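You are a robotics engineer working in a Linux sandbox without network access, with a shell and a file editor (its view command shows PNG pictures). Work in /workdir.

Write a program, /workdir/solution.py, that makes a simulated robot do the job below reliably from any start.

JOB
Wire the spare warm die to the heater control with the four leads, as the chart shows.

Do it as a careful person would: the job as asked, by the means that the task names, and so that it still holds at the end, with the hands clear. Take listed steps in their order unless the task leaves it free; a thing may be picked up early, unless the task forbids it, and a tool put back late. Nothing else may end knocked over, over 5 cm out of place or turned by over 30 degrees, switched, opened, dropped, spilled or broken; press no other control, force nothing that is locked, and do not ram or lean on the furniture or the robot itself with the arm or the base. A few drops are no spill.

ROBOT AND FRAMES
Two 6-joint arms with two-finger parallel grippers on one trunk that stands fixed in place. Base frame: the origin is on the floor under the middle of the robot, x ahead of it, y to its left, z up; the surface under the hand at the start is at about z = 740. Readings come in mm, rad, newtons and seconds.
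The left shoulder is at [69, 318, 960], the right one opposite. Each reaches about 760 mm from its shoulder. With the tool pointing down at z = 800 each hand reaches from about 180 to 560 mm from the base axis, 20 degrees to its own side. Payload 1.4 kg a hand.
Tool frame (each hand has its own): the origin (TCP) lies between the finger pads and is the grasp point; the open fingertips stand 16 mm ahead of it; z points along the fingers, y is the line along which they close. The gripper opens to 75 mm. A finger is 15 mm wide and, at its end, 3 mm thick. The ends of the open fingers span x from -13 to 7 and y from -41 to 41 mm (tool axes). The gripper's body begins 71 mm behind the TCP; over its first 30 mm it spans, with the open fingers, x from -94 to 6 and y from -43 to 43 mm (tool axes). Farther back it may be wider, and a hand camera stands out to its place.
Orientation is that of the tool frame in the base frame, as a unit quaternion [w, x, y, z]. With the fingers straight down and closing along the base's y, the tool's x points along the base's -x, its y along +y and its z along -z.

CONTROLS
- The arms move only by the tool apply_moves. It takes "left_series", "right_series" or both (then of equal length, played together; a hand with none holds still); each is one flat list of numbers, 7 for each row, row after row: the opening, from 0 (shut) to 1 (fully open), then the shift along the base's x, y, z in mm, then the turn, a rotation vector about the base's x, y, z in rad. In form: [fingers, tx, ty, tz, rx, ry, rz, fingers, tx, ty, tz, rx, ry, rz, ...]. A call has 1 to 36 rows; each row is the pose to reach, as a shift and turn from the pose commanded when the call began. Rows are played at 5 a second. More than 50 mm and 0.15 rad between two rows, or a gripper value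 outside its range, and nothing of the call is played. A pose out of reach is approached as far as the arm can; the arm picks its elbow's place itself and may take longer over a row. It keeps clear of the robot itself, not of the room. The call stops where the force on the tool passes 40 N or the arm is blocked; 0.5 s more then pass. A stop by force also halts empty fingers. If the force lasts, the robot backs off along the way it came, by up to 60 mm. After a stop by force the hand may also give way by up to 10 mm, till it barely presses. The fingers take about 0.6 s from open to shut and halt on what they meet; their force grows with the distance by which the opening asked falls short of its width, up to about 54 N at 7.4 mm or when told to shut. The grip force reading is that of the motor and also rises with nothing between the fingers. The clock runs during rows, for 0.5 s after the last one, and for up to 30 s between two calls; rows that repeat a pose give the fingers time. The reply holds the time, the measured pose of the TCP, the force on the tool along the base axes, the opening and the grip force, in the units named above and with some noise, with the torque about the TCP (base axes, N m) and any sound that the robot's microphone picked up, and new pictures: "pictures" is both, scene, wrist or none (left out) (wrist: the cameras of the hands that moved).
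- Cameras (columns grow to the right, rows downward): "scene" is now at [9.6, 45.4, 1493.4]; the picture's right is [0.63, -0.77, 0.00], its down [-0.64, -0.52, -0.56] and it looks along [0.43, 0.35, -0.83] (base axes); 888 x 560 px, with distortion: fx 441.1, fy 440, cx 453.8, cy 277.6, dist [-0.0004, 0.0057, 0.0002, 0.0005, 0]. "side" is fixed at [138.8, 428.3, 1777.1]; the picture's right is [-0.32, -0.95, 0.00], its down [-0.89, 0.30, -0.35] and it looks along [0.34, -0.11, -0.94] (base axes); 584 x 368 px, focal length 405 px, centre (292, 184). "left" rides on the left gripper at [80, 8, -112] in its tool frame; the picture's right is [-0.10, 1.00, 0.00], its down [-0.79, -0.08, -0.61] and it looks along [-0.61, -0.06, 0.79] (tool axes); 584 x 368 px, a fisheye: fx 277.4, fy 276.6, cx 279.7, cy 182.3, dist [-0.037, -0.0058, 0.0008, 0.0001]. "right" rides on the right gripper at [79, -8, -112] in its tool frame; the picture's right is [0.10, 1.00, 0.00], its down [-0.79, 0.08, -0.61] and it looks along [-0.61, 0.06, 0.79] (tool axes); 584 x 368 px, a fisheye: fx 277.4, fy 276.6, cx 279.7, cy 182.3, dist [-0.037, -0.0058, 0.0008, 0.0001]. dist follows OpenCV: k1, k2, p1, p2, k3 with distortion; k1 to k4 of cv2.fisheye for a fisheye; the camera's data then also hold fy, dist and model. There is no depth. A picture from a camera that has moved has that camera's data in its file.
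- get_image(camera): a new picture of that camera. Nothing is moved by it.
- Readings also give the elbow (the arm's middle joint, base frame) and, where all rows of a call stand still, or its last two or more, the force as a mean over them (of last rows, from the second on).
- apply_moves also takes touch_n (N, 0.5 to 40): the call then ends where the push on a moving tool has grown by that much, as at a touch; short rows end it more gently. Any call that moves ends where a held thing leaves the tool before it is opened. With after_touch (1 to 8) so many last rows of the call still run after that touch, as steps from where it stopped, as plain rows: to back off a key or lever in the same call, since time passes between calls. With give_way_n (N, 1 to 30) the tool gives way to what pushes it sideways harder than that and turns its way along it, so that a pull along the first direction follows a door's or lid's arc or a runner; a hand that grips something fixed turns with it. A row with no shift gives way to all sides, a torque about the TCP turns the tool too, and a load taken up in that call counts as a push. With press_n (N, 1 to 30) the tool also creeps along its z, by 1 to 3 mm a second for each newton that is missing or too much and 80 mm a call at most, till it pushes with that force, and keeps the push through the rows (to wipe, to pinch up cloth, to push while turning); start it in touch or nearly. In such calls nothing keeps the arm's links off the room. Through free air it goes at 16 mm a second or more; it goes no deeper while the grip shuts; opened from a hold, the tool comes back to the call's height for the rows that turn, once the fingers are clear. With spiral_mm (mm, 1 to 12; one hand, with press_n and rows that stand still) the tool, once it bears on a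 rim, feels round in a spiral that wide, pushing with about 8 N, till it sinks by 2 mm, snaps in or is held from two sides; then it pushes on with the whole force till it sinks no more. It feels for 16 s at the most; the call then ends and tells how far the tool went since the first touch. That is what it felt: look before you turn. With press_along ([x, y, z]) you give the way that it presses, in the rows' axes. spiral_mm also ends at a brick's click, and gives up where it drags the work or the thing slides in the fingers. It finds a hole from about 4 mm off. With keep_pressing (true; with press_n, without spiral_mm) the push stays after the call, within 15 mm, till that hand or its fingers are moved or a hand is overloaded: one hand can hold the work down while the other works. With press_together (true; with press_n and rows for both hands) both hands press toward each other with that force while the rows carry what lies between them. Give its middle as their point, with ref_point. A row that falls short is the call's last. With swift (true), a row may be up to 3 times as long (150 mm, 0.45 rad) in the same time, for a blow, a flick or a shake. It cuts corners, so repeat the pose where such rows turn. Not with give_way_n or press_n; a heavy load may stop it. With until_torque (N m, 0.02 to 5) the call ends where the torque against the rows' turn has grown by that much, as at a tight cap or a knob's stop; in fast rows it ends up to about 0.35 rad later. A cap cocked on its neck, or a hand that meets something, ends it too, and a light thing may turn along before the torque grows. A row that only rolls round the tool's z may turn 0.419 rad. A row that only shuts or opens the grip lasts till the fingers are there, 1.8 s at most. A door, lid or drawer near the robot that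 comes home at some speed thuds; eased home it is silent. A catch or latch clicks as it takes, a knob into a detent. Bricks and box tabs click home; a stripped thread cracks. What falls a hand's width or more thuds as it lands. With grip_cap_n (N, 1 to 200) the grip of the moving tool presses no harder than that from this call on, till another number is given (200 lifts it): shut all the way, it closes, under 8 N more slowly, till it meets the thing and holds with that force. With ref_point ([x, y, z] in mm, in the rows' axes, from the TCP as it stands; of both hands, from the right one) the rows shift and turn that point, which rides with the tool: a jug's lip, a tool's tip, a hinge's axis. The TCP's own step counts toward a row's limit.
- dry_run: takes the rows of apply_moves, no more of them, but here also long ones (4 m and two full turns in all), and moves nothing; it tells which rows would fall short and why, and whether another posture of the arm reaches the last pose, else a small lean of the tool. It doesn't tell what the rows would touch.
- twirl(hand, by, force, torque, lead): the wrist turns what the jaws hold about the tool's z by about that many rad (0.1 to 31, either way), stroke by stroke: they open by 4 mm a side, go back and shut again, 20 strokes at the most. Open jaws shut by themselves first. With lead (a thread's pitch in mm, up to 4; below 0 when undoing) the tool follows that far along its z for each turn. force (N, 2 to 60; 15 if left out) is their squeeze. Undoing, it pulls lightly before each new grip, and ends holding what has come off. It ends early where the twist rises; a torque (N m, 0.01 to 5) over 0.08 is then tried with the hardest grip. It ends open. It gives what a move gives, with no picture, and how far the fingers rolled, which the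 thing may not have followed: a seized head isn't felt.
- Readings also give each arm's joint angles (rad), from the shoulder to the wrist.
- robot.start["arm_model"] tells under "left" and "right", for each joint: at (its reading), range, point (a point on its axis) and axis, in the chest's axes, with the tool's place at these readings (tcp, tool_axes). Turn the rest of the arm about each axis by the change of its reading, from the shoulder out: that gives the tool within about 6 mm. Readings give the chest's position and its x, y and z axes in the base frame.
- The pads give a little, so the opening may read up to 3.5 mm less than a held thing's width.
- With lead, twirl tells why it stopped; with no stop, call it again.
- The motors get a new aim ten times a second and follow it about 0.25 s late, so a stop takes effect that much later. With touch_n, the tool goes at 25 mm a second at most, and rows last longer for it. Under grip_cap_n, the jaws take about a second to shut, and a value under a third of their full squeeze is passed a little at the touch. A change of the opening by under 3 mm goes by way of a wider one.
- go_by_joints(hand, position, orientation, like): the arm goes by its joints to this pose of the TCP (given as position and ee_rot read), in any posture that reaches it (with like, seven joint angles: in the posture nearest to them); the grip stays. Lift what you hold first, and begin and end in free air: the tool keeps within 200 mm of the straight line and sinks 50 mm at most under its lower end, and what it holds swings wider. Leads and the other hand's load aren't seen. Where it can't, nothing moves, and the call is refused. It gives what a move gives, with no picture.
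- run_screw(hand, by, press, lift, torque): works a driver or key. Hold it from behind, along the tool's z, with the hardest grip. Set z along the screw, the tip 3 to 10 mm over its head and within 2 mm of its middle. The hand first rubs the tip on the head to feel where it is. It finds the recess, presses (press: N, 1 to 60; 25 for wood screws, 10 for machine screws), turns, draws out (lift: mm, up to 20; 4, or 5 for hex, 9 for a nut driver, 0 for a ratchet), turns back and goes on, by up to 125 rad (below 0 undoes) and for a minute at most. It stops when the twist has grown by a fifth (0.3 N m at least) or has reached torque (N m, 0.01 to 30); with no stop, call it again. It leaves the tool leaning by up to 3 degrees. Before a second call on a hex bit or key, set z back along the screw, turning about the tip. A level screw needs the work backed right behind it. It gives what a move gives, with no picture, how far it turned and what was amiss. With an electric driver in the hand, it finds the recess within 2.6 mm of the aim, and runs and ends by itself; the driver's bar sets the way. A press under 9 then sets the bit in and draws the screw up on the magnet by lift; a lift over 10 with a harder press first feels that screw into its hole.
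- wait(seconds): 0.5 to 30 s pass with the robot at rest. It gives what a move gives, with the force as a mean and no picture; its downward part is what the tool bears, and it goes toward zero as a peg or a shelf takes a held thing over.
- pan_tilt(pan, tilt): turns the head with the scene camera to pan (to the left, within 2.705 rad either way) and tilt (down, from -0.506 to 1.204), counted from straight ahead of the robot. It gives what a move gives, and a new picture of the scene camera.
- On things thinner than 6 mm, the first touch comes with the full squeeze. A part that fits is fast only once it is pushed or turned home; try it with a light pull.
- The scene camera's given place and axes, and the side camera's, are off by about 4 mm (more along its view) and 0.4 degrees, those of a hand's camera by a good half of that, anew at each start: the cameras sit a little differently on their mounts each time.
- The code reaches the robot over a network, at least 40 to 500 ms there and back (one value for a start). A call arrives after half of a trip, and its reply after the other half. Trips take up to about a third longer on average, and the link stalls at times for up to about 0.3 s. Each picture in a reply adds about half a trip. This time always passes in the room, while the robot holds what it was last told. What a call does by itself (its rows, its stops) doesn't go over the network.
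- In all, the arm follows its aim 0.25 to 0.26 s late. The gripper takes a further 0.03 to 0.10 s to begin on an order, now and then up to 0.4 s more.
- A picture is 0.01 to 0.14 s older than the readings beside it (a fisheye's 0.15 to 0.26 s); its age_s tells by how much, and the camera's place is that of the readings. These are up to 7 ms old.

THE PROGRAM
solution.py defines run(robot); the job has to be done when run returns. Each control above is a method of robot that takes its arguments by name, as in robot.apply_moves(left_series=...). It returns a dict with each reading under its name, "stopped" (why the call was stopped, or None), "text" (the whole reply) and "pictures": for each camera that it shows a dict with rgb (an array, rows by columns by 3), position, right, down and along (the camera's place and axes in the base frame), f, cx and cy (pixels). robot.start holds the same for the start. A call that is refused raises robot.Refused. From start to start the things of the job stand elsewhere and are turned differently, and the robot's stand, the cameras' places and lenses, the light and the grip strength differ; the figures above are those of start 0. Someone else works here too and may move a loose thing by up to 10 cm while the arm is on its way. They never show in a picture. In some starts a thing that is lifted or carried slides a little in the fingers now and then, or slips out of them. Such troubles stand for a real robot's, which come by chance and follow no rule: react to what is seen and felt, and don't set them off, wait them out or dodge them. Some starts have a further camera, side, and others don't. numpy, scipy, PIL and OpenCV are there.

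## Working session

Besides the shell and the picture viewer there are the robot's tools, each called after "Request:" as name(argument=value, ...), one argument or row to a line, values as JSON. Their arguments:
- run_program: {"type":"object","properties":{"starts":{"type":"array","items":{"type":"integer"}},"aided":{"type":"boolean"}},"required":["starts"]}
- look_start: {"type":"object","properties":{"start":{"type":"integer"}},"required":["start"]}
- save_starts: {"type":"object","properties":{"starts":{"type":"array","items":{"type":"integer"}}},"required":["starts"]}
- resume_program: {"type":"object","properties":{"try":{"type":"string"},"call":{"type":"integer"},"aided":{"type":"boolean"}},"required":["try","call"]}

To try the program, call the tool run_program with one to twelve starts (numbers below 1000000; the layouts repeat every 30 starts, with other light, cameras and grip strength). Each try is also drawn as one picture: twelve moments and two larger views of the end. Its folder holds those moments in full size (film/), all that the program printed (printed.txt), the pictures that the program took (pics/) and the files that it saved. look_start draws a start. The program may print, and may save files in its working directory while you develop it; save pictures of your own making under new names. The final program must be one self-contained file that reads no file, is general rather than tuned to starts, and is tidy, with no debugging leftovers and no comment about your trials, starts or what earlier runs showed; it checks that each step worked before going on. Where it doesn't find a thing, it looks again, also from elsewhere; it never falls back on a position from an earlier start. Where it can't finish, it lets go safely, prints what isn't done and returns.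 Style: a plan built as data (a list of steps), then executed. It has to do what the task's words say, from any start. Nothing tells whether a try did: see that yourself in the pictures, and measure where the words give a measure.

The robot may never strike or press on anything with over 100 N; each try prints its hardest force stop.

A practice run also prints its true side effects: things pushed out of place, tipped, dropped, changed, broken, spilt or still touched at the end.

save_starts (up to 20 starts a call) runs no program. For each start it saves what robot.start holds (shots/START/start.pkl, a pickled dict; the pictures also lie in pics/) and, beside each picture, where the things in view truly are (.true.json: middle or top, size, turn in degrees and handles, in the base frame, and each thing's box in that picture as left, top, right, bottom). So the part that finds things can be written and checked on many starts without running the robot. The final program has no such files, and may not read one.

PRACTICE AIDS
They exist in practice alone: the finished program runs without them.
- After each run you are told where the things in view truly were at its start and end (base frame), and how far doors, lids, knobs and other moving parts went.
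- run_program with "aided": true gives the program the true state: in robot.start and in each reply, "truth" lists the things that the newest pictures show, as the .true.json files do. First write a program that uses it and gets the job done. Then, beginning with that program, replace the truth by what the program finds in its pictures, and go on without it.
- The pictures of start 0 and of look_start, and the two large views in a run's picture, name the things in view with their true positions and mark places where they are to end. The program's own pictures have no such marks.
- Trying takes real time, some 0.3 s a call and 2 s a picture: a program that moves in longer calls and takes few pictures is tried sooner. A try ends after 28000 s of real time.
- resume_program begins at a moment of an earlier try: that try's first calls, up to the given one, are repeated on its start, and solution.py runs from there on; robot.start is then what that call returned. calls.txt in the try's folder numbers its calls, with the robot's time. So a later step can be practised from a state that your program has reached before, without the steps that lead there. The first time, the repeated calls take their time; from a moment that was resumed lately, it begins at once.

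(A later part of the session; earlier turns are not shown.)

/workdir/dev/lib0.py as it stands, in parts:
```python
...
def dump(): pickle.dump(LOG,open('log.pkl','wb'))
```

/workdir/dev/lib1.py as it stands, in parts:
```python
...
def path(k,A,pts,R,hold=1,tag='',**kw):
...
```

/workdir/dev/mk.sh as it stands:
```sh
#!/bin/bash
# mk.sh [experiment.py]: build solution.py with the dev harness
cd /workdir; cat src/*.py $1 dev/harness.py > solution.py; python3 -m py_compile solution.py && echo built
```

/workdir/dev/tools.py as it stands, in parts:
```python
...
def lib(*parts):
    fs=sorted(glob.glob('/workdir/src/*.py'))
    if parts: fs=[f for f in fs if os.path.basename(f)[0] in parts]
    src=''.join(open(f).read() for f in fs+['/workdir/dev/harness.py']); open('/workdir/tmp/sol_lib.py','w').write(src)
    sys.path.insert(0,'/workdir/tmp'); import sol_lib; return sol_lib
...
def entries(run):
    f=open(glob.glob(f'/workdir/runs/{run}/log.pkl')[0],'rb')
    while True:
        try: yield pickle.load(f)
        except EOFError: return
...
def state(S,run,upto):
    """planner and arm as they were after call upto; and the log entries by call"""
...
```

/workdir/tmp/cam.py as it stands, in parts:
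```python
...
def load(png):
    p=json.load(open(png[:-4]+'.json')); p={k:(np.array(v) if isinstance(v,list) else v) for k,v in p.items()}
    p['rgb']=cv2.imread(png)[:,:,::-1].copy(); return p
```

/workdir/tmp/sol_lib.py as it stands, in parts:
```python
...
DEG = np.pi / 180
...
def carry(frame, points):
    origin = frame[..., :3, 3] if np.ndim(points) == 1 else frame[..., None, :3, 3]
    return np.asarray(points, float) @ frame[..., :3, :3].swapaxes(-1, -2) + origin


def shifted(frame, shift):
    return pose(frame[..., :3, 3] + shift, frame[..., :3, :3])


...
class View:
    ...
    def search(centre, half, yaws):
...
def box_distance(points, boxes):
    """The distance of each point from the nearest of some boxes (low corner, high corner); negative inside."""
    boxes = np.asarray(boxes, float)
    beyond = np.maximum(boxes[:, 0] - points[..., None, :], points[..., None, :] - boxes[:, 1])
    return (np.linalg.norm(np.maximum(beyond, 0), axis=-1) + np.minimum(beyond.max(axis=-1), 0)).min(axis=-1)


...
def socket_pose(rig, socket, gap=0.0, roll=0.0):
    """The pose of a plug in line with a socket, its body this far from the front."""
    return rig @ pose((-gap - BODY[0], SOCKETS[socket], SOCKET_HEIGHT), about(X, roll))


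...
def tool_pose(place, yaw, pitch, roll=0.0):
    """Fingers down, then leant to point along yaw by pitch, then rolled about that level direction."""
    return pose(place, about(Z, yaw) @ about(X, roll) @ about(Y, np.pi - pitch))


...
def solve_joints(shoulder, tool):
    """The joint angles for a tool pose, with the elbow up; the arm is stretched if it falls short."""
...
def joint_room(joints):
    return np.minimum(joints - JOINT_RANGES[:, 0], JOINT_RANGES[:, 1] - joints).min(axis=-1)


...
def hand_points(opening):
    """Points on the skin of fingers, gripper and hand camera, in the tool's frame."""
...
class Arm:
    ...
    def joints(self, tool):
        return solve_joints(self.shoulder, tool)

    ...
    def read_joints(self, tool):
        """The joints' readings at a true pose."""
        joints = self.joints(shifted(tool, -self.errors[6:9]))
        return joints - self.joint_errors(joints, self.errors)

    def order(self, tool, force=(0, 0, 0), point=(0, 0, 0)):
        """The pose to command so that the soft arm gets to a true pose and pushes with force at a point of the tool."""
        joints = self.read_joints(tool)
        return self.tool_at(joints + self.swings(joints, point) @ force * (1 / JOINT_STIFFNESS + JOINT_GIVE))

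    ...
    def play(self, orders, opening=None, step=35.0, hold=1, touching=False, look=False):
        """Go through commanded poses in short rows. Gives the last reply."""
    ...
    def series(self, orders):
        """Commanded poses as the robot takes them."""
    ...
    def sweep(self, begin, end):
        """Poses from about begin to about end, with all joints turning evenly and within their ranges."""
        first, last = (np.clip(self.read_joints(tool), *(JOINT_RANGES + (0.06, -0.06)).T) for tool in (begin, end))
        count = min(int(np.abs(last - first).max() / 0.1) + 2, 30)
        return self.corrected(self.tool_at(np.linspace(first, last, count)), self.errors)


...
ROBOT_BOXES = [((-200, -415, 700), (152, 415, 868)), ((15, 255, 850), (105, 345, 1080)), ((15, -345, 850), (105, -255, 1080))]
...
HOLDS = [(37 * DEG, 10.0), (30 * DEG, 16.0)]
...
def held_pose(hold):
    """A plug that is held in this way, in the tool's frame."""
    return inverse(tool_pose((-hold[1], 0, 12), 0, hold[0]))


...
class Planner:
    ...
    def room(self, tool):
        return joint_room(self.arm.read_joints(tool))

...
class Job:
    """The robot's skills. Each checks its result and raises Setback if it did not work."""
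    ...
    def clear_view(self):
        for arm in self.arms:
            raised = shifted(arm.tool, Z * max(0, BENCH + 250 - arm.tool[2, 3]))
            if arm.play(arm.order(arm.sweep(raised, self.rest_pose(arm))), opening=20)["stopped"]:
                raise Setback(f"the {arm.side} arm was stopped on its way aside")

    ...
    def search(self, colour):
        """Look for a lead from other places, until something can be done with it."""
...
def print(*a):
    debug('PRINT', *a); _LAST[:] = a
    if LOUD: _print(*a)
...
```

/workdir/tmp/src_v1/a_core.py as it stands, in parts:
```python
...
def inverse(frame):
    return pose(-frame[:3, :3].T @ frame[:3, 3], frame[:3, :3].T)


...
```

View /workdir/tmp/a.png

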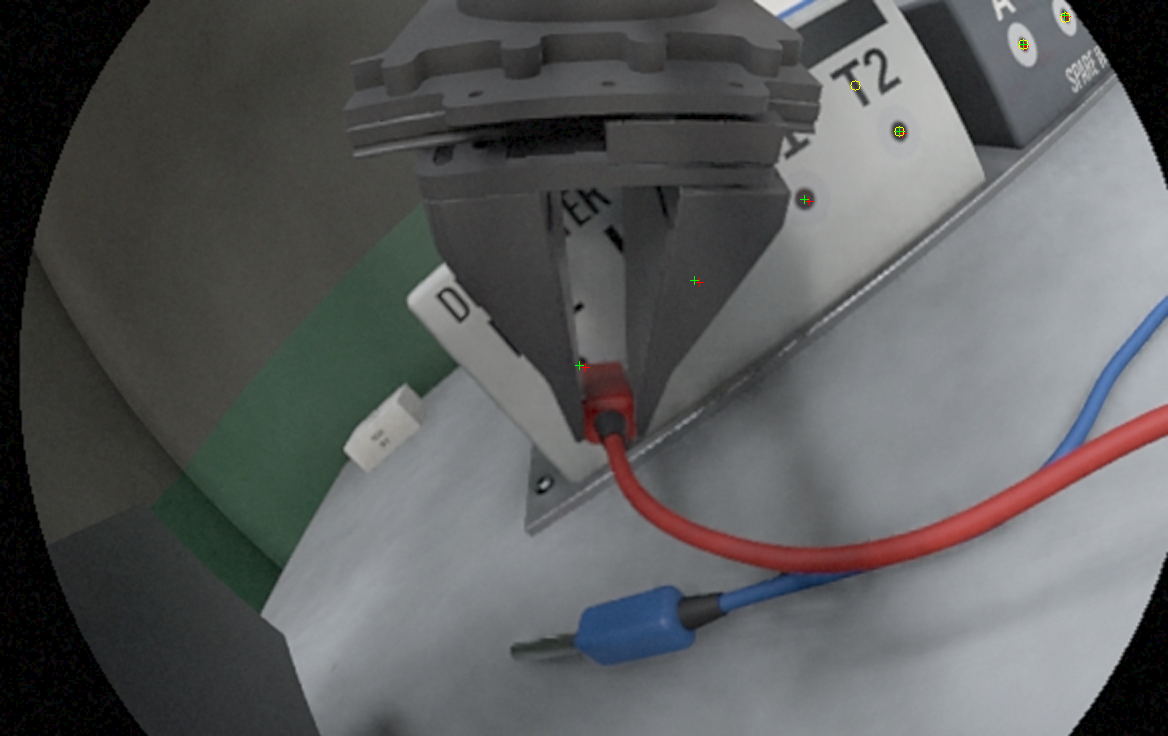

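```bash
cd /workdir; grep -h -A25 -E "PLUG red.*H1" runs/019_start15/debug.txt runs/02[01]_start15/debug.txt | grep -E "PLUG|snap|held|PRINT" | cut -c1-110 | head -12; cat > tmp/t5.py <<'E'
import sys,re; sys.path.insert(0,'dev')
from tools import *
S=lib(); DEG=S.DEG; np.set_printoptions(precision=1,suppress=True,linewidth=190)
def dense(op):
    P=S.hand_points(op); out=[]
    for sel in (P[(P[:,2]>-50)&(P[:,1]>0)],P[(P[:,2]>-50)&(P[:,1]<0)],P[(P[:,2]<-50)&(P[:,0]<10)],P[P[:,0]>50]):
        i,j=np.triu_indices(len(sel),1); out+= [sel[i]*s+sel[j]*(1-s) for s in np.linspace(0,1,13)]
    return np.vstack(out)
D=dense(13)
p,arm,log=state(S,'024_start15',285); print(arm.errors[6:9],p.rig[:3,3]); d=S.box_distance(S.carry(S.inverse(p.rig)@arm.tool,D),S.RIG_BOXES); print(d.min(),D[d.argmin()])
for pitch,ahead in ((45,6),(37,10),(37,16),(33,14),(30,16),(26,20)):
    out=[]
    for roll in (0,10,15,20,25,30,35,45):
        far,home=(S.socket_pose(p.rig,'H1',g,roll*DEG)@S.inverse(S.held_pose((pitch*DEG,ahead))) for g in (18,0))
        d=S.box_distance(S.carry(S.inverse(p.rig)@home,D),S.RIG_BOXES).min(); P=S.hand_points(14)
        B=np.array([S.box_distance(S.carry(arm.order(far),P),[b]) for b in S.ROBOT_BOXES]); b,i=np.unravel_index(B.argmin(),B.shape)
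        out.append('%3.0f/%3.0f(%d)/%.2f'%(d,B.min(),b,min(p.room(far),p.room(home))))
    print(pitch,ahead,' '.join(out))
far=S.socket_pose(p.rig,'H1',18,0)@S.inverse(S.held_pose(S.HOLDS[0])); print(arm.read_joints(far)*1,arm.order(far)[:3,3],S.carry(arm.order(far),[(108,0,-103),(89,0,-123),(70,0,-143),(6,43,-71),(-4,40,-220)]))
E
python3 tmp/t5.py
```

```text
[4861]   PLUG red [-60. 215.  58.] -> H1 strain 0.81 leeway 7
[4861] PRINT Setback: the hand does not reach socket H1
[4862]   PLUG red [-60. 215.  58.] -> H1 strain 0.81 leeway 7
[4862] PRINT Setback: the hand does not reach socket H1
[4863]   PLUG red [-105. -210.  -32.] -> C strain 0.00 leeway -1
[4869]      held [-0.3  0.3 -1.8] 1.0 roll 0
[5270]   PLUG red [-107. -120.  -71.] -> H1 strain 0.00 leeway 10
[5270] PRINT Setback: the hand does not reach socket H1
[5297]   PLUG red [ -85. -120.  -35.] -> H1 strain 0.00 leeway 11
[5297] PRINT Setback: the hand does not reach socket H1
[5298]   PLUG red [ -85. -120.  -35.] -> H1 strain 0.00 leeway 11
[5298] PRINT Setback: the hand does not reach socket H1
[23.2 13.7  1.5] [437.  275.9 740. ]
-4.09354880162698 [-68.2 -27.  -34.2]
45 6  -1/-22(0)/-0.02  -1/-17(0)/0.09  -1/-15(0)/0.14  -2/-13(0)/0.21  -2/-11(0)/0.27  -3/-10(0)/0.34  -4/ -8(0)/0.40  -6/ -5(0)/0.50
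37 10  -3/-22(0)/0.08  -3/-14(0)/0.18  -4/-11(0)/0.24  -5/ -7(0)/0.30  -6/ -4(0)/0.36  -7/ -1(0)/0.43  -8/  2(0)/0.50 -12/  8(0)/0.59
37 16   3/-25(0)/0.07   1/-19(0)/0.17   1/-15(0)/0.23  -0/-11(0)/0.29  -1/ -8(0)/0.36  -3/ -5(0)/0.42  -4/ -2(0)/0.49  -8/  3(0)/0.60
33 14  -1/-14(0)/0.13  -3/-13(0)/0.23  -4/ -9(0)/0.28  -4/ -5(0)/0.34  -7/ -1(0)/0.41  -7/  3(0)/0.47 -10/  7(0)/0.54 -14/ 13(0)/0.64
30 16  -1/-14(0)/0.17  -5/ -6(0)/0.26  -5/ -6(0)/0.32  -5/ -2(0)/0.38  -8/  3(0)/0.44  -9/  7(0)/0.50 -11/ 11(0)/0.57 -16/ 16(0)/0.68
26 20  -3/-13(0)/0.21  -3/ -5(0)/0.31  -4/ -0(0)/0.36  -7/  3(0)/0.42  -7/  6(0)/0.48  -9/ 11(0)/0.54 -12/ 16(0)/0.61 -18/ 20(0)/0.72
[ 0.2 -0.3  3.  -0.2 -0.3 -0.5] [269.3 372.8 803.3] [[166.  265.5 813.6]
 [165.7 268.4 841. ]
 [165.3 271.2 868.4]
 [200.8 369.  850.5]
 [135.6 310.3 971.4]]
```

```bash
cd /workdir; cat > tmp/t6.py <<'E'
import sys,re; sys.path.insert(0,'dev')
from tools import *
S=lib(); DEG=S.DEG; np.set_printoptions(precision=1,suppress=True,linewidth=190)
k=0
for n,t,d in entries('024_start15'):
    if t=='dry_run' and ('short' in d[1]['text'] or k<1): print(n,d[1]['text'][:600]); k+=1
    if k>1: break
for n,t,d in entries('023_start15'):
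    if t=='dry_run' and 'short' in d[1]['text']: print(n,d[1]['text'][:900]); break
for run,n in (('024_start15',223),('024_start19',57),('024_start19',275),('024_start1',308)):
    p,arm,log=state(S,run,n); r=log[n][2]; P=S.hand_points(round(arm.width)); T=arm.tool
    B=np.array([S.box_distance(S.carry(arm.reading,P),[b]) for b in S.ROBOT_BOXES]); b,i=np.unravel_index(B.argmin(),B.shape)
    d=S.box_distance(S.carry(S.inverse(p.rig)@T,P),S.RIG_BOXES+[S.CHART_BOX])
    print(run,n,r['stopped'][:200],r['left_contact_force'],'w',arm.width,'tcp',T[:3,3],'loc',S.carry(S.inverse(p.rig),T[:3,3]),'rig %.0f'%d.min(),P[d.argmin()],'body %.0f'%B.min(),b,P[i],arm.joints(arm.reading))
E
python3 tmp/t6.py; dev/seg 024_start15 218 226 150;  dev/seg 024_start19 51 58 150; dev/seg 024_start19 259 276 150;  dev/seg 024_start1 253 310 170
```

```text
6 every row is in reach
35 left hand would fall short: row 6, 7, 8, 9, 10, 11, 12, 13, 14 (row 6: the arm would meet the robot's body; short by 6.0 mm and 0.017 rad; another posture of the arm reaches the last pose)
024_start15 223 stopped in row 3 (left hand): the force on the tool passed its limit at 40 N (the readings are from after the stop); the commanded pose is now the measured one [-1.2, 0.7, 1.2] w 24.8 tcp [242.5 478.8 761.9] loc [  1.7 281.1  21.9] rig 20 [  6.5 -15.5  16. ] body 54 0 [   6.   43. -101.] [ 1.   0.3  2.5  0.3  0.  -1.2]
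024_start19 57 stopped in row 4 (left hand): the force on the tool passed its limit at 40 N (the readings are from after the stop); the commanded pose is now the measured one [-0.1, -1.1, 1.8] w 25.3 tcp [315.9 341.9 761.9] loc [-29.7 243.   21.9] rig 11 [-55.2 -37.5 -47. ] body 52 0 [  -4.   40. -180.] [-0.1  0.1  2.9 -0.3 -0.6 -1.3]
024_start19 275 stopped in row 17 (left hand): the force on the tool passed its limit at 42 N (the readings are from after the stop); the commanded pose is now the measured one [-0.5, 0.4, 1.3] w 12.2 tcp [443.9 163.9 922.4] loc [-65.6  26.7 182.4] rig 86 [-4.  9. 16.] body 186 1 [  -4.   40. -220.] [-0.3  0.   2.1  0.3 -0.1 -1.2]
024_start1 308 stopped in row 4 (left hand): the force on the tool passed its limit at 41 N (the readings are from after the stop); the commanded pose is now the measured one [2.7, -2.2, 1.0] w 3.1 tcp [383.5 373.7 794.7] loc [-145.2   46.9   54.7] rig 128 [-86.  -26.5 -47. ] body 149 0 [  -4.   40. -180.] [ 0.4  0.4  2.3  0.1  0.2 -1. ]
[218] survey {'red': (1, 48), 'orange': (2, 44), 'green': (1, 46), 'blue': (2, 44)}
[218]   MOVEPLUG red [ -3. 277.  82.] -> [-190. -120.    7.] expect [-189. -121.  -48.] style 0 0 0 (0.48, 1.86, [1]) plugs [array([ -3., 277.,  82.])
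[220]      fits [1.0, 1.0, 1.0]
[220]      plug seen [ 0.3  4.3 -2.7] -3 1.3 1.0
[221]      fits [1.0, 1.0, 0.98]
[221]      plug seen [-0.6  1.3 -2.5] 0 1.3 1.0
[223]    !! stopped stopped in row 3 (left hand): the force on the tool passed its limit at 40 N (the readings are from after the stop); the commanded
[223]      down [ 0.  -1.1  8.4]
[224]      shut 12.8
[51] survey {'red': (2, 46), 'orange': (2, 47), 'green': (2, 46), 'blue': (2, 46)}
[51]   PLUG green [-26. 245.  30.] -> T1 style 37 -13 0 (0.95, 0.0)
[54]      fits [1.0, 0.95, 1.0]
[54]      plug seen [ 2.8 -0.1 -0.4] -2 1.24 1.0
[55]      fits [1.0, 0.72, 0.76]
[55]      plug seen [ 2.4  4.3 -1.9] -1 1.16 1.0
[57]    !! stopped stopped in row 4 (left hand): the force on the tool passed its limit at 40 N (the readings are from after the stop); the commanded 
[57]      down [-0.   0.1  4. ]
[58]      shut 13.1
[58]      held [-0.8  0.  -2.1] 1.0 roll 0
[58] route risk 13.2
[259] survey {'red': (2, 41), 'orange': (2, 52), 'green': (0, 46), 'blue': (1, 39)}
[259]   CABLE blue [-124.  -72.  147.] -> [-250.    0.  162.] expect [-135.  -72.  -35.] style 15 0 180 (0.48, 1.58, [136]) plugs [array([ -29., -167.
[259] route risk 25.0
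[263]      cable seen [-0.1  0.5] -1
[264]      cable seen [-0.   0.2] 0
[266]      down [ 1.2 -0.8  1.5]
[267]      shut 2.8
[269]    off [45.5 12.1  8.1]
[270] PRINT Setback: the arm did not get where it was sent
[275]    !! stopped stopped in row 17 (left hand): the force on the tool passed its limit at 42 N (the readings are from after the stop); the commande
[275] PRINT Setback: the arm did not get where it was sent
[253] survey {'red': (1, 37), 'orange': (2, 56), 'green': (0, 46), 'blue': (0, 40)}
[253]   CABLE red [-144.  130.   62.] -> [-130.  180.   62.] expect [-134. -150.  -73.] style 15 0 0 (1.62, 1.87, [338]) plugs [array([-118., -196.,  -66.])]
[255]      cable seen [-1.5  0.6] 3
[256]      cable seen [-2.1 -0.1] 3
[258]      down [-0.3  1.4  0. ]
[259]      shut 2.6
[267] survey {'red': (1, 44), 'orange': (2, 48), 'green': (0, 38), 'blue': (0, 39)}
[267]   CABLE red [-137.  -74.   85.] -> [-150. -120.   85.] expect [-153. -198.  -91.] style 15 0 0 (0.34, 0.9, [78]) plugs [array([-135., -152.,  -87.])]
[270]      cable seen [-0.2  1. ] -1
[271]      cable seen [-0.  0.] 0
[273]      down [-0.9 -0.2  0.2]
[274]      shut 2.6
[283] survey {'red': (1, 41), 'orange': (2, 47), 'green': (0, 42), 'blue': (0, 41)}
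[283]   CABLE red [-144.  150.   66.] -> [-110.  210.   66.] expect [-154. -118.  -85.] style 15 0 0 (1.14, 2.06, [340]) plugs [array([-147., -179.,  -87.])]
[285]      cable seen [-0.2  1.2] 0
[286]      cable seen [-0.1  0.1] 1
[288]      down [-0.1 -0.6 -0.2]
[289]      shut 2.2
[298] survey {'red': (1, 39), 'orange': (2, 51), 'green': (0, 44), 'blue': (0, 41)}
[298]   CABLE red [-154.    4.   81.] -> [-250.  120.   81.] expect [-182.    2.  -68.] style 15 0 0 (0.98, 1.89, [139]) plugs [array([-156., -132.,  -75.])]
[301]      cable seen [-6.2 -0.3] 5
[302]      cable seen [-0. -0.] 0
[304]      down [-0.5  0.5  0.3]
[305]      shut 3.3
[307]    off [ 89.6 -63.7  27.3]
[308]    !! stopped stopped in row 4 (left hand): the force on the tool passed its limit at 41 N (the readings are from after the stop); the commanded pose is now the mea
[308] PRINT Setback: the arm did not get where it was sent
```

```bash
cd /workdir; python3 dev/maps.py 024_start1 224 320 3; cp tmp/a.png tmp/b.png; python3 dev/maps.py 024_start19 229 300 3; cp tmp/a.png tmp/c.png;  python3 dev/maps.py 024_start15 30 240 3; python3 -c "
import cv2,numpy as np
cv2.imwrite('tmp/a.png',np.vstack([cv2.imread('tmp/%s.png'%k) for k in 'bca']))"
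```

```text
(no output)
```

View /workdir/tmp/a.png

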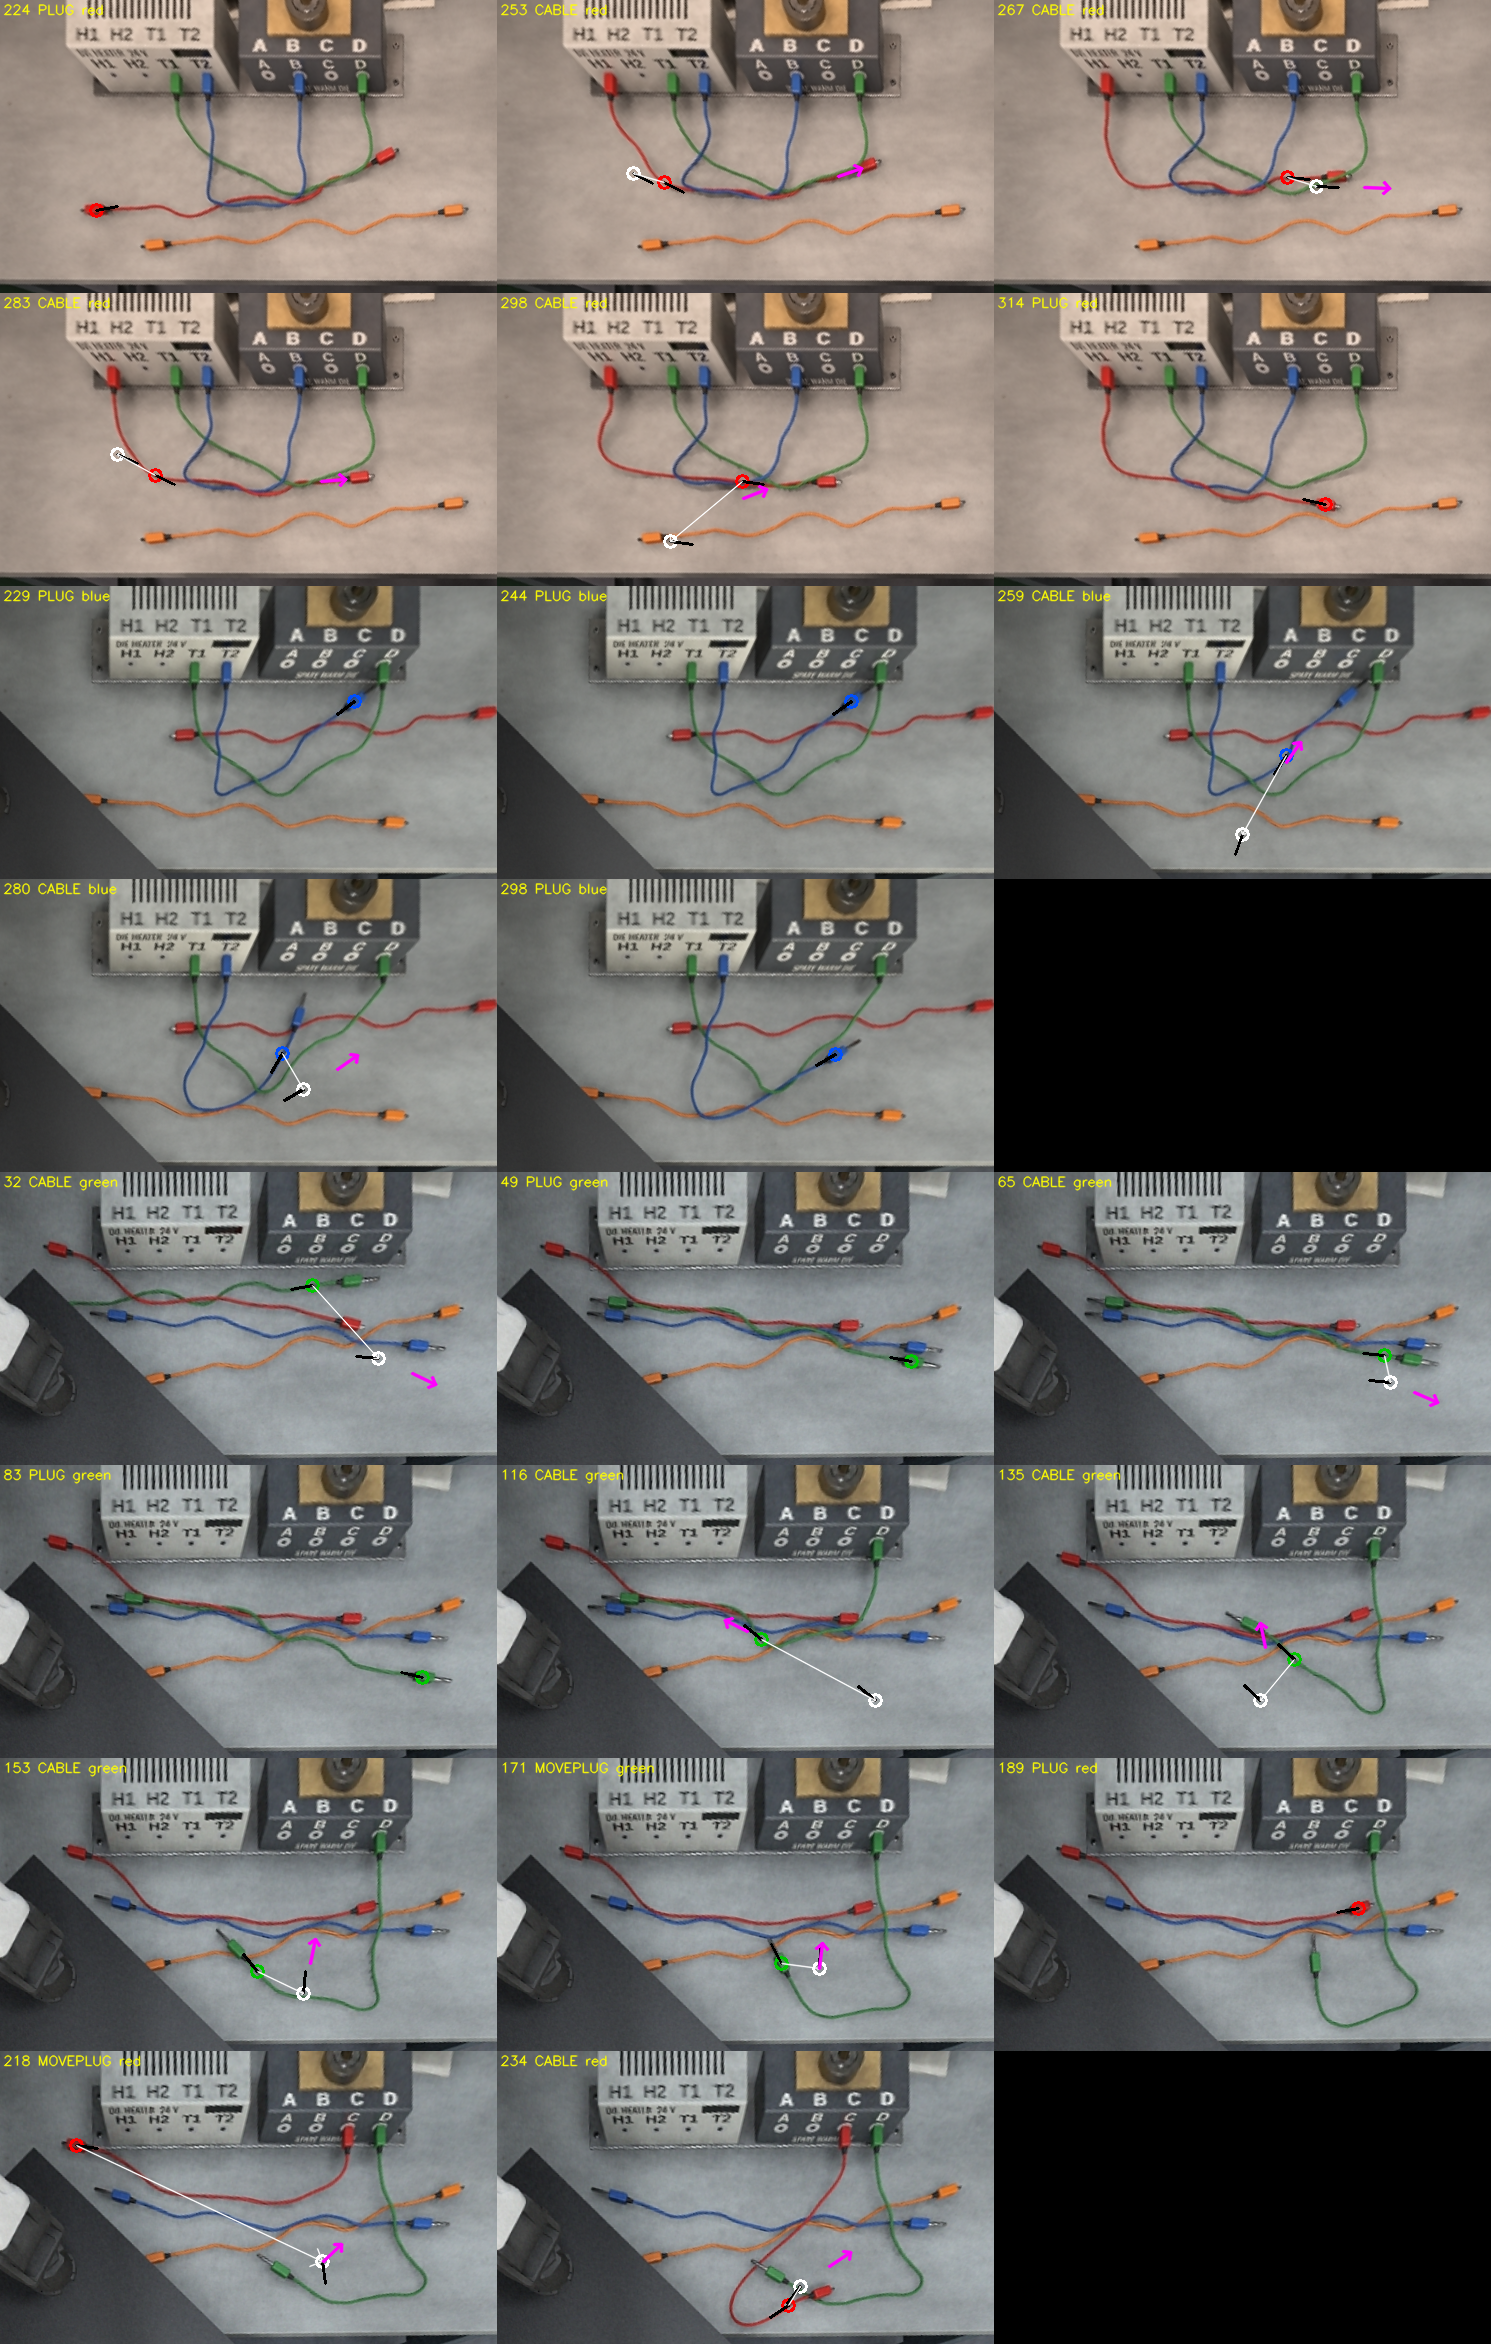

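```bash
cd /workdir; cat > tmp/x_body.py <<'E'
def run(robot):
    import pickle
    job = Job(robot); job.clear_view(); arm = job.arms[0]
    arm.play(arm.order(arm.sweep(arm.tool, tool_pose((370, 300, 880), 0, 20 * DEG))), opening=14)
    rng = np.random.default_rng(1); out = []
    while len(out) < 170:
        near = len(out) % 2
        yaw, pitch, roll = (np.array([45, rng.uniform(26, 45), rng.uniform(-10, 35)]) if near else np.array([rng.uniform(-90, 200), rng.uniform(0, 40), rng.uniform(-20, 20)])) * DEG
        y, z = (rng.uniform(330, 420), rng.uniform(775, 815)) if near else (rng.uniform(50, 480), rng.uniform(745, 830))
        line = tool_pose(np.array([(x, y, z) for x in np.arange(400, 100, -4.0)]), yaw, pitch, roll)
        c = box_distance(carry(line, hand_points(14)), ROBOT_BOXES).min(axis=1)
        if c.min() > 0: continue
        k = max(0, np.argmax(c < 45) - 1); line = line[k:k + 28]
        room = joint_room(arm.joints(line))
        if room[:14].min() < 0.03: continue
        way = arm.sweep(arm.tool, shifted(line[0], (20, 0, 30))); way = way[np.linspace(0, len(way) - 1, 7).round().astype(int)]
        text = robot.dry_run(**arm.series(np.r_[way, line]))["text"]
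        out.append((line, text))
    pickle.dump(out, open('body.pkl', 'wb'))
E
dev/mk.sh tmp/x_body.py
```

```text
built
```

Request:
run_program(
  starts=[15],
  aided=true,
)

```text
start 15: the program ran to its end; ended at 35 s after 174 calls; force stops 0; side effects: none; picture: runs/025_start15/film.png
truly, at the start (base frame, mm): red lead middle [341.0, 284.0, 746.0]; red plug middle [236.0, 496.0, 747.0], turned 148.0 degrees; red plug middle [477.0, 81.0, 747.0], turned 125.0 degrees; orange lead middle [398.0, 112.0, 743.0]; orange plug middle [197.0, 242.0, 747.0], turned 169.0 degrees; orange plug middle [599.0, -17.0, 747.0], turned -63.0 degrees; green lead middle [346.0, 286.0, 743.0]; green plug middle [158.0, 450.0, 747.0], turned 129.0 degrees; green plug middle [534.0, 121.0, 747.0], turned -38.0 degrees; blue lead middle [380.0, 170.0, 744.0]; blue plug middle [220.0, 363.0, 747.0], turned 98.0 degrees; blue plug middle [533.0, -28.0, 747.0], turned -51.0 degrees; wiring chart middle [687.0, 336.0, 903.0], turned -54.0 degrees
truly, at the end (base frame, mm): red lead middle [341.0, 284.0, 746.0]; red plug middle [236.0, 496.0, 747.0], turned 148.0 degrees; red plug middle [477.0, 81.0, 747.0], turned 125.0 degrees; orange lead middle [398.0, 112.0, 743.0]; orange plug middle [197.0, 242.0, 747.0], turned 169.0 degrees; orange plug middle [599.0, -17.0, 747.0], turned -63.0 degrees; green lead middle [346.0, 286.0, 743.0]; green plug middle [158.0, 450.0, 747.0], turned 129.0 degrees; green plug middle [534.0, 121.0, 747.0], turned -38.0 degrees; blue lead middle [380.0, 170.0, 744.0]; blue plug middle [220.0, 363.0, 747.0], turned 98.0 degrees; blue plug middle [533.0, -28.0, 747.0], turned -51.0 degrees; wiring chart middle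 [687.0, 336.0, 903.0], turned -54.0 degrees
calls 174 cpu 2
```

```bash
cd /workdir; cat > tmp/b2.py <<'E'
import sys,re; sys.path.insert(0,'dev')
from tools import *
S=lib(); DEG=S.DEG; np.set_printoptions(precision=0,suppress=True,linewidth=190)
D=pickle.load(open('runs/025_start15/body.pkl','rb')); P=S.hand_points(14); cam=P[:,0]>50; keep=[]; other={}
for k,(line,t) in enumerate(D):
    m=re.search(r'\(row (\d+): ([^;]*);',t)
    if not m: print('free to',S.box_distance(S.carry(line[-1],P),S.ROBOT_BOXES).min().round(),end='; '); continue
    i=int(m.group(1))-8
    if i<1 or 'body' not in m.group(2): other[(m.group(2),i<1)]=other.get((m.group(2),i<1),0)+1; continue
    T=line[i]; keep.append((k%2,T,S.solve_joints(np.array([60,300,960.]),T)))
print(other,len(keep)); pickle.dump(keep,open('tmp/keep.pkl','wb'))
for near,T,q in sorted(keep,key=lambda e:(e[0],S.box_distance(S.carry(e[1],P[cam]),S.ROBOT_BOXES[:1]).min()))[::3]:
    W=S.carry(T,P); d=S.box_distance(W,S.ROBOT_BOXES[:1]); e=S.box_distance(W,S.ROBOT_BOXES[1:2]); i=np.where(cam,d,999).argmin(); j=np.where(cam,999,d).argmin()
    print(near,'cam %4.0f'%d[i],P[i],W[i],'hand %4.0f'%d[j],P[j],W[j],'ped %.0f'%e.min(),'q',np.round(q,1).tolist())
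E
python3 tmp/b2.py
```

```text
free to -5.0; free to 17.0; free to -2.0; free to 10.0; free to -13.0; free to -14.0; free to 17.0; free to -23.0; free to 14.0; free to 6.0; free to 8.0; free to 8.0; free to 10.0; free to -1.0; free to -12.0; free to -9.0; free to 3.0; free to -27.0; free to -11.0; free to -22.0; {} 150
0 cam  -22 [ 108.  -23. -143.] [130. 279. 832.] hand   37 [   6.  -43. -101.] [189. 187. 856.] ped 31 q [-0.5, 0.1, 2.9, -0.3, 0.2, 0.3]
0 cam  -17 [ 108.  -23. -143.] [135. 315. 835.] hand   66 [  -4.  -40. -140.] [213. 255. 892.] ped 33 q [-0.1, 0.0, 2.9, -0.3, 0.1, 0.3]
0 cam  -15 [ 108.  -23. -143.] [137. 118. 849.] hand   84 [  -4.  -40. -140.] [229.  79. 903.] ped 104 q [-0.7, 0.3, 2.5, -0.1, -0.1, -0.5]
0 cam  -13 [ 108.  -23. -143.] [139. 375. 839.] hand   78 [  -4.  -40. -180.] [215. 321. 913.] ped 47 q [0.2, 0.2, 2.8, -0.3, -0.1, 0.5]
0 cam  -11 [ 108.   23. -103.] [115.  78. 857.] hand   -6 [  6.  43. -71.] [144. 183. 862.] ped 42 q [-0.8, -0.2, 2.7, 0.6, -0.4, -2.0]
0 cam   -9 [ 108.  -23. -103.] [116. 178. 859.] hand    4 [  6. -43. -71.] [145.  74. 872.] ped 57 q [-1.1, 0.0, 2.5, 0.1, -0.1, 0.1]
0 cam   -8 [ 108.   23. -143.] [144.  68. 799.] hand   38 [  -4.   40. -180.] [180. 131. 893.] ped 139 q [-0.8, 0.4, 2.5, 0.1, -0.6, -1.5]
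0 cam   -7 [ 108.    0. -103.] [128. 407. 861.] hand    5 [  6. -32. -47.] [157. 291. 848.] ped 33 q [0.1, -0.1, 2.7, 0.6, 0.4, 1.1]
0 cam   -5 [ 108.  -23. -143.] [147. 110. 861.] hand   99 [   6.   43. -101.] [250. 183. 885.] ped 102 q [-0.7, 0.4, 2.3, 0.4, -0.5, -0.7]
0 cam   -4 [ 108.  -23. -103.] [148. 208. 857.] hand   -3 [  6. -43. -71.] [149.  99. 865.] ped 52 q [-1.0, 0.1, 2.5, 0.2, 0.2, 0.4]
0 cam   -3 [  70.  -23. -103.] [141. 412. 851.] hand   -5 [   6.  -43. -101.] [147. 345. 852.] ped 25 q [0.1, -0.1, 3.0, 0.1, 0.0, 1.3]
0 cam   -2 [ 108.   23. -123.] [150.  37. 853.] hand   53 [   6.   43. -101.] [201. 123. 889.] ped 122 q [-0.9, 0.1, 2.5, 0.3, -0.7, -1.6]
0 cam   -2 [ 108.  -23. -123.] [150. 342. 864.] hand    1 [  6. -43. -71.] [146. 226. 869.] ped 31 q [-0.5, -0.4, 2.9, 0.3, 0.4, 0.9]
0 cam   -0 [ 108.   23. -123.] [152.  97. 849.] hand   97 [   6.   43. -101.] [249. 138. 838.] ped 161 q [-0.7, 0.4, 2.3, 0.1, 0.0, -0.9]
0 cam    2 [ 108.   23. -143.] [154. 111. 839.] hand   48 [   6.   43. -101.] [200. 211. 863.] ped 99 q [-0.5, 0.4, 2.4, 0.7, -0.6, -1.5]
0 cam    9 [ 108.  -23. -103.] [102. 245. 877.] hand    4 [  6. -43. -71.] [142. 144. 872.] ped 3 q [-1.0, -0.1, 2.7, 0.3, -0.2, 0.1]
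0 cam   26 [ 108.  -23. -103.] [156. 278. 894.] hand    5 [  6. -32. -47.] [157. 171. 848.] ped 51 q [-0.7, 0.2, 2.4, 0.6, 0.3, 0.6]
0 cam   31 [ 108.   23. -103.] [118. 422. 899.] hand    1 [  6. -32. -47.] [153. 303. 866.] ped 21 q [0.1, -0.2, 2.7, 0.7, 0.2, 0.9]
0 cam   41 [  89.   23. -103.] [187. 269. 889.] hand    3 [-24.  32. -47.] [155. 389. 864.] ped 46 q [0.6, -0.3, 2.7, 0.6, -0.2, -1.2]
0 cam   43 [  70.  -23. -103.] [ 99. 425. 910.] hand    4 [  6. -32. -47.] [156. 391. 857.] ped 24 q [0.5, -0.3, 2.8, 0.4, -0.1, 1.1]
0 cam   68 [  70.   23. -143.] [220. 255. 826.] hand    2 [-94.  43. -71.] [150. 417. 859.] ped 36 q [0.2, 0.0, 3.0, -0.2, -0.7, -1.6]
0 cam  100 [  70.  -23. -103.] [ 82. 508. 903.] hand   12 [-24. -32. -47.] [148. 427. 868.] ped 28 q [1.0, -0.4, 2.8, 0.5, 0.3, 1.9]
1 cam  -29 [ 108.  -23. -103.] [119. 285. 839.] hand   13 [  6.  32. -47.] [165. 403. 860.] ped -16 q [0.2, -0.1, 2.8, 0.3, -0.6, -0.4]
1 cam  -15 [ 108.   23. -103.] [137. 295. 850.] hand   54 [  6.  43. -71.] [205. 375. 880.] ped 28 q [0.1, 0.0, 2.7, 0.3, -0.7, -0.5]
1 cam  -11 [ 108.   23. -143.] [141. 257. 847.] hand   49 [   6.   43. -101.] [201. 350. 864.] ped 36 q [0.2, -0.1, 2.9, -0.2, -0.2, -0.6]
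1 cam  -10 [ 108.   23. -143.] [142. 310. 814.] hand   39 [  -4.   40. -140.] [185. 384. 888.] ped 39 q [0.4, 0.0, 3.0, -0.6, -0.2, -0.3]
1 cam  -10 [ 108.   23. -143.] [141. 252. 858.] hand   50 [   6.   43. -101.] [201. 345. 877.] ped 36 q [0.2, -0.2, 2.9, -0.1, -0.2, -0.6]
1 cam  -10 [ 108.   23. -143.] [142. 283. 824.] hand   54 [   6.   43. -101.] [206. 365. 868.] ped 45 q [0.1, -0.0, 2.9, -0.3, -0.6, -0.4]
1 cam   -9 [ 108.   23. -123.] [143. 319. 859.] hand   56 [   6.   43. -101.] [203. 400. 891.] ped 33 q [0.3, -0.0, 2.7, 0.1, -0.4, -0.3]
1 cam   -9 [ 108.   23. -143.] [143. 259. 844.] hand   55 [   6.   43. -101.] [207. 349. 866.] ped 39 q [0.1, -0.0, 2.8, -0.1, -0.4, -0.6]
1 cam   -8 [ 108.   23. -123.] [144. 261. 857.] hand   57 [   6.   43. -101.] [205. 342. 890.] ped 34 q [0.0, -0.0, 2.7, 0.2, -0.5, -0.6]
1 cam   -8 [ 108.   23. -143.] [144. 239. 830.] hand   64 [   6.   43. -101.] [216. 314. 872.] ped 46 q [-0.2, 0.2, 2.7, 0.1, -0.8, -0.8]
1 cam   -7 [ 108.   23. -143.] [145. 247. 845.] hand   55 [   6.   43. -101.] [205. 334. 881.] ped 41 q [-0.0, -0.2, 2.9, -0.1, -0.5, -0.6]
1 cam   -7 [ 108.   23. -143.] [145. 225. 857.] hand   57 [   6.   43. -101.] [207. 314. 882.] ped 50 q [-0.1, -0.1, 2.8, 0.1, -0.5, -0.8]
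1 cam   -6 [ 108.   23. -143.] [146. 291. 839.] hand   70 [   6.   43. -101.] [221. 363. 881.] ped 42 q [0.0, 0.2, 2.7, -0.1, -0.8, -0.4]
1 cam   -6 [ 108.   23. -143.] [146. 267. 827.] hand   68 [   6.   43. -101.] [220. 340. 868.] ped 47 q [-0.1, 0.2, 2.7, 0.0, -0.8, -0.6]
1 cam   -6 [ 108.   23. -143.] [146. 232. 859.] hand   61 [   6.   43. -101.] [211. 320. 880.] ped 47 q [-0.1, 0.0, 2.7, 0.2, -0.5, -0.7]
1 cam   -6 [ 108.   23. -143.] [146. 259. 848.] hand   57 [   6.   43. -101.] [209. 350. 864.] ped 41 q [0.1, -0.0, 2.8, -0.1, -0.3, -0.6]
1 cam   -5 [ 108.   23. -143.] [147. 216. 821.] hand   71 [   6.   43. -101.] [223. 284. 868.] ped 64 q [-0.4, 0.4, 2.5, 0.4, -0.9, -1.0]
1 cam   -5 [ 108.   23. -143.] [147. 229. 856.] hand   66 [   6.   43. -101.] [213. 311. 894.] ped 49 q [-0.2, -0.0, 2.7, 0.2, -0.7, -0.8]
1 cam   -5 [ 108.   23. -143.] [147. 216. 842.] hand   64 [   6.   43. -101.] [215. 299. 877.] ped 58 q [-0.2, 0.1, 2.7, 0.2, -0.7, -0.9]
1 cam   -4 [ 108.   23. -123.] [148. 275. 854.] hand   69 [  6.  43. -71.] [221. 363. 877.] ped 41 q [-0.0, 0.1, 2.6, 0.3, -0.8, -0.6]
1 cam   -4 [ 108.   23. -143.] [148. 244. 862.] hand   74 [  6.  43. -71.] [226. 342. 877.] ped 44 q [-0.2, 0.2, 2.5, 0.4, -0.8, -0.8]
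1 cam   -4 [ 108.   23. -143.] [148. 217. 851.] hand   70 [   6.   43. -101.] [220. 297. 882.] ped 53 q [-0.2, 0.3, 2.5, 0.4, -0.8, -0.9]
1 cam   -4 [ 108.   23. -143.] [148. 243. 859.] hand   70 [   6.   43. -101.] [219. 324. 888.] ped 45 q [-0.1, 0.2, 2.6, 0.3, -0.7, -0.7]
1 cam   -3 [ 108.   23. -143.] [147. 292. 865.] hand   72 [  6.  43. -71.] [223. 392. 876.] ped 42 q [0.1, 0.0, 2.7, 0.1, -0.7, -0.4]
1 cam   -3 [ 108.   23. -123.] [149. 273. 849.] hand   63 [   6.   43. -101.] [213. 350. 886.] ped 41 q [0.1, 0.1, 2.7, 0.2, -0.6, -0.6]
1 cam   -2 [ 108.   23. -143.] [143. 246. 866.] hand   54 [   6.   43. -101.] [204. 338. 882.] ped 39 q [0.1, -0.2, 2.9, -0.0, -0.2, -0.6]
1 cam   -1 [ 108.   23. -143.] [151. 236. 852.] hand   71 [   6.   43. -101.] [223. 318. 877.] ped 48 q [-0.1, 0.3, 2.5, 0.4, -0.8, -0.8]
1 cam   -1 [ 108.   23. -123.] [151. 271. 853.] hand   68 [   6.   43. -101.] [217. 347. 888.] ped 44 q [0.0, 0.1, 2.6, 0.3, -0.6, -0.6]
```

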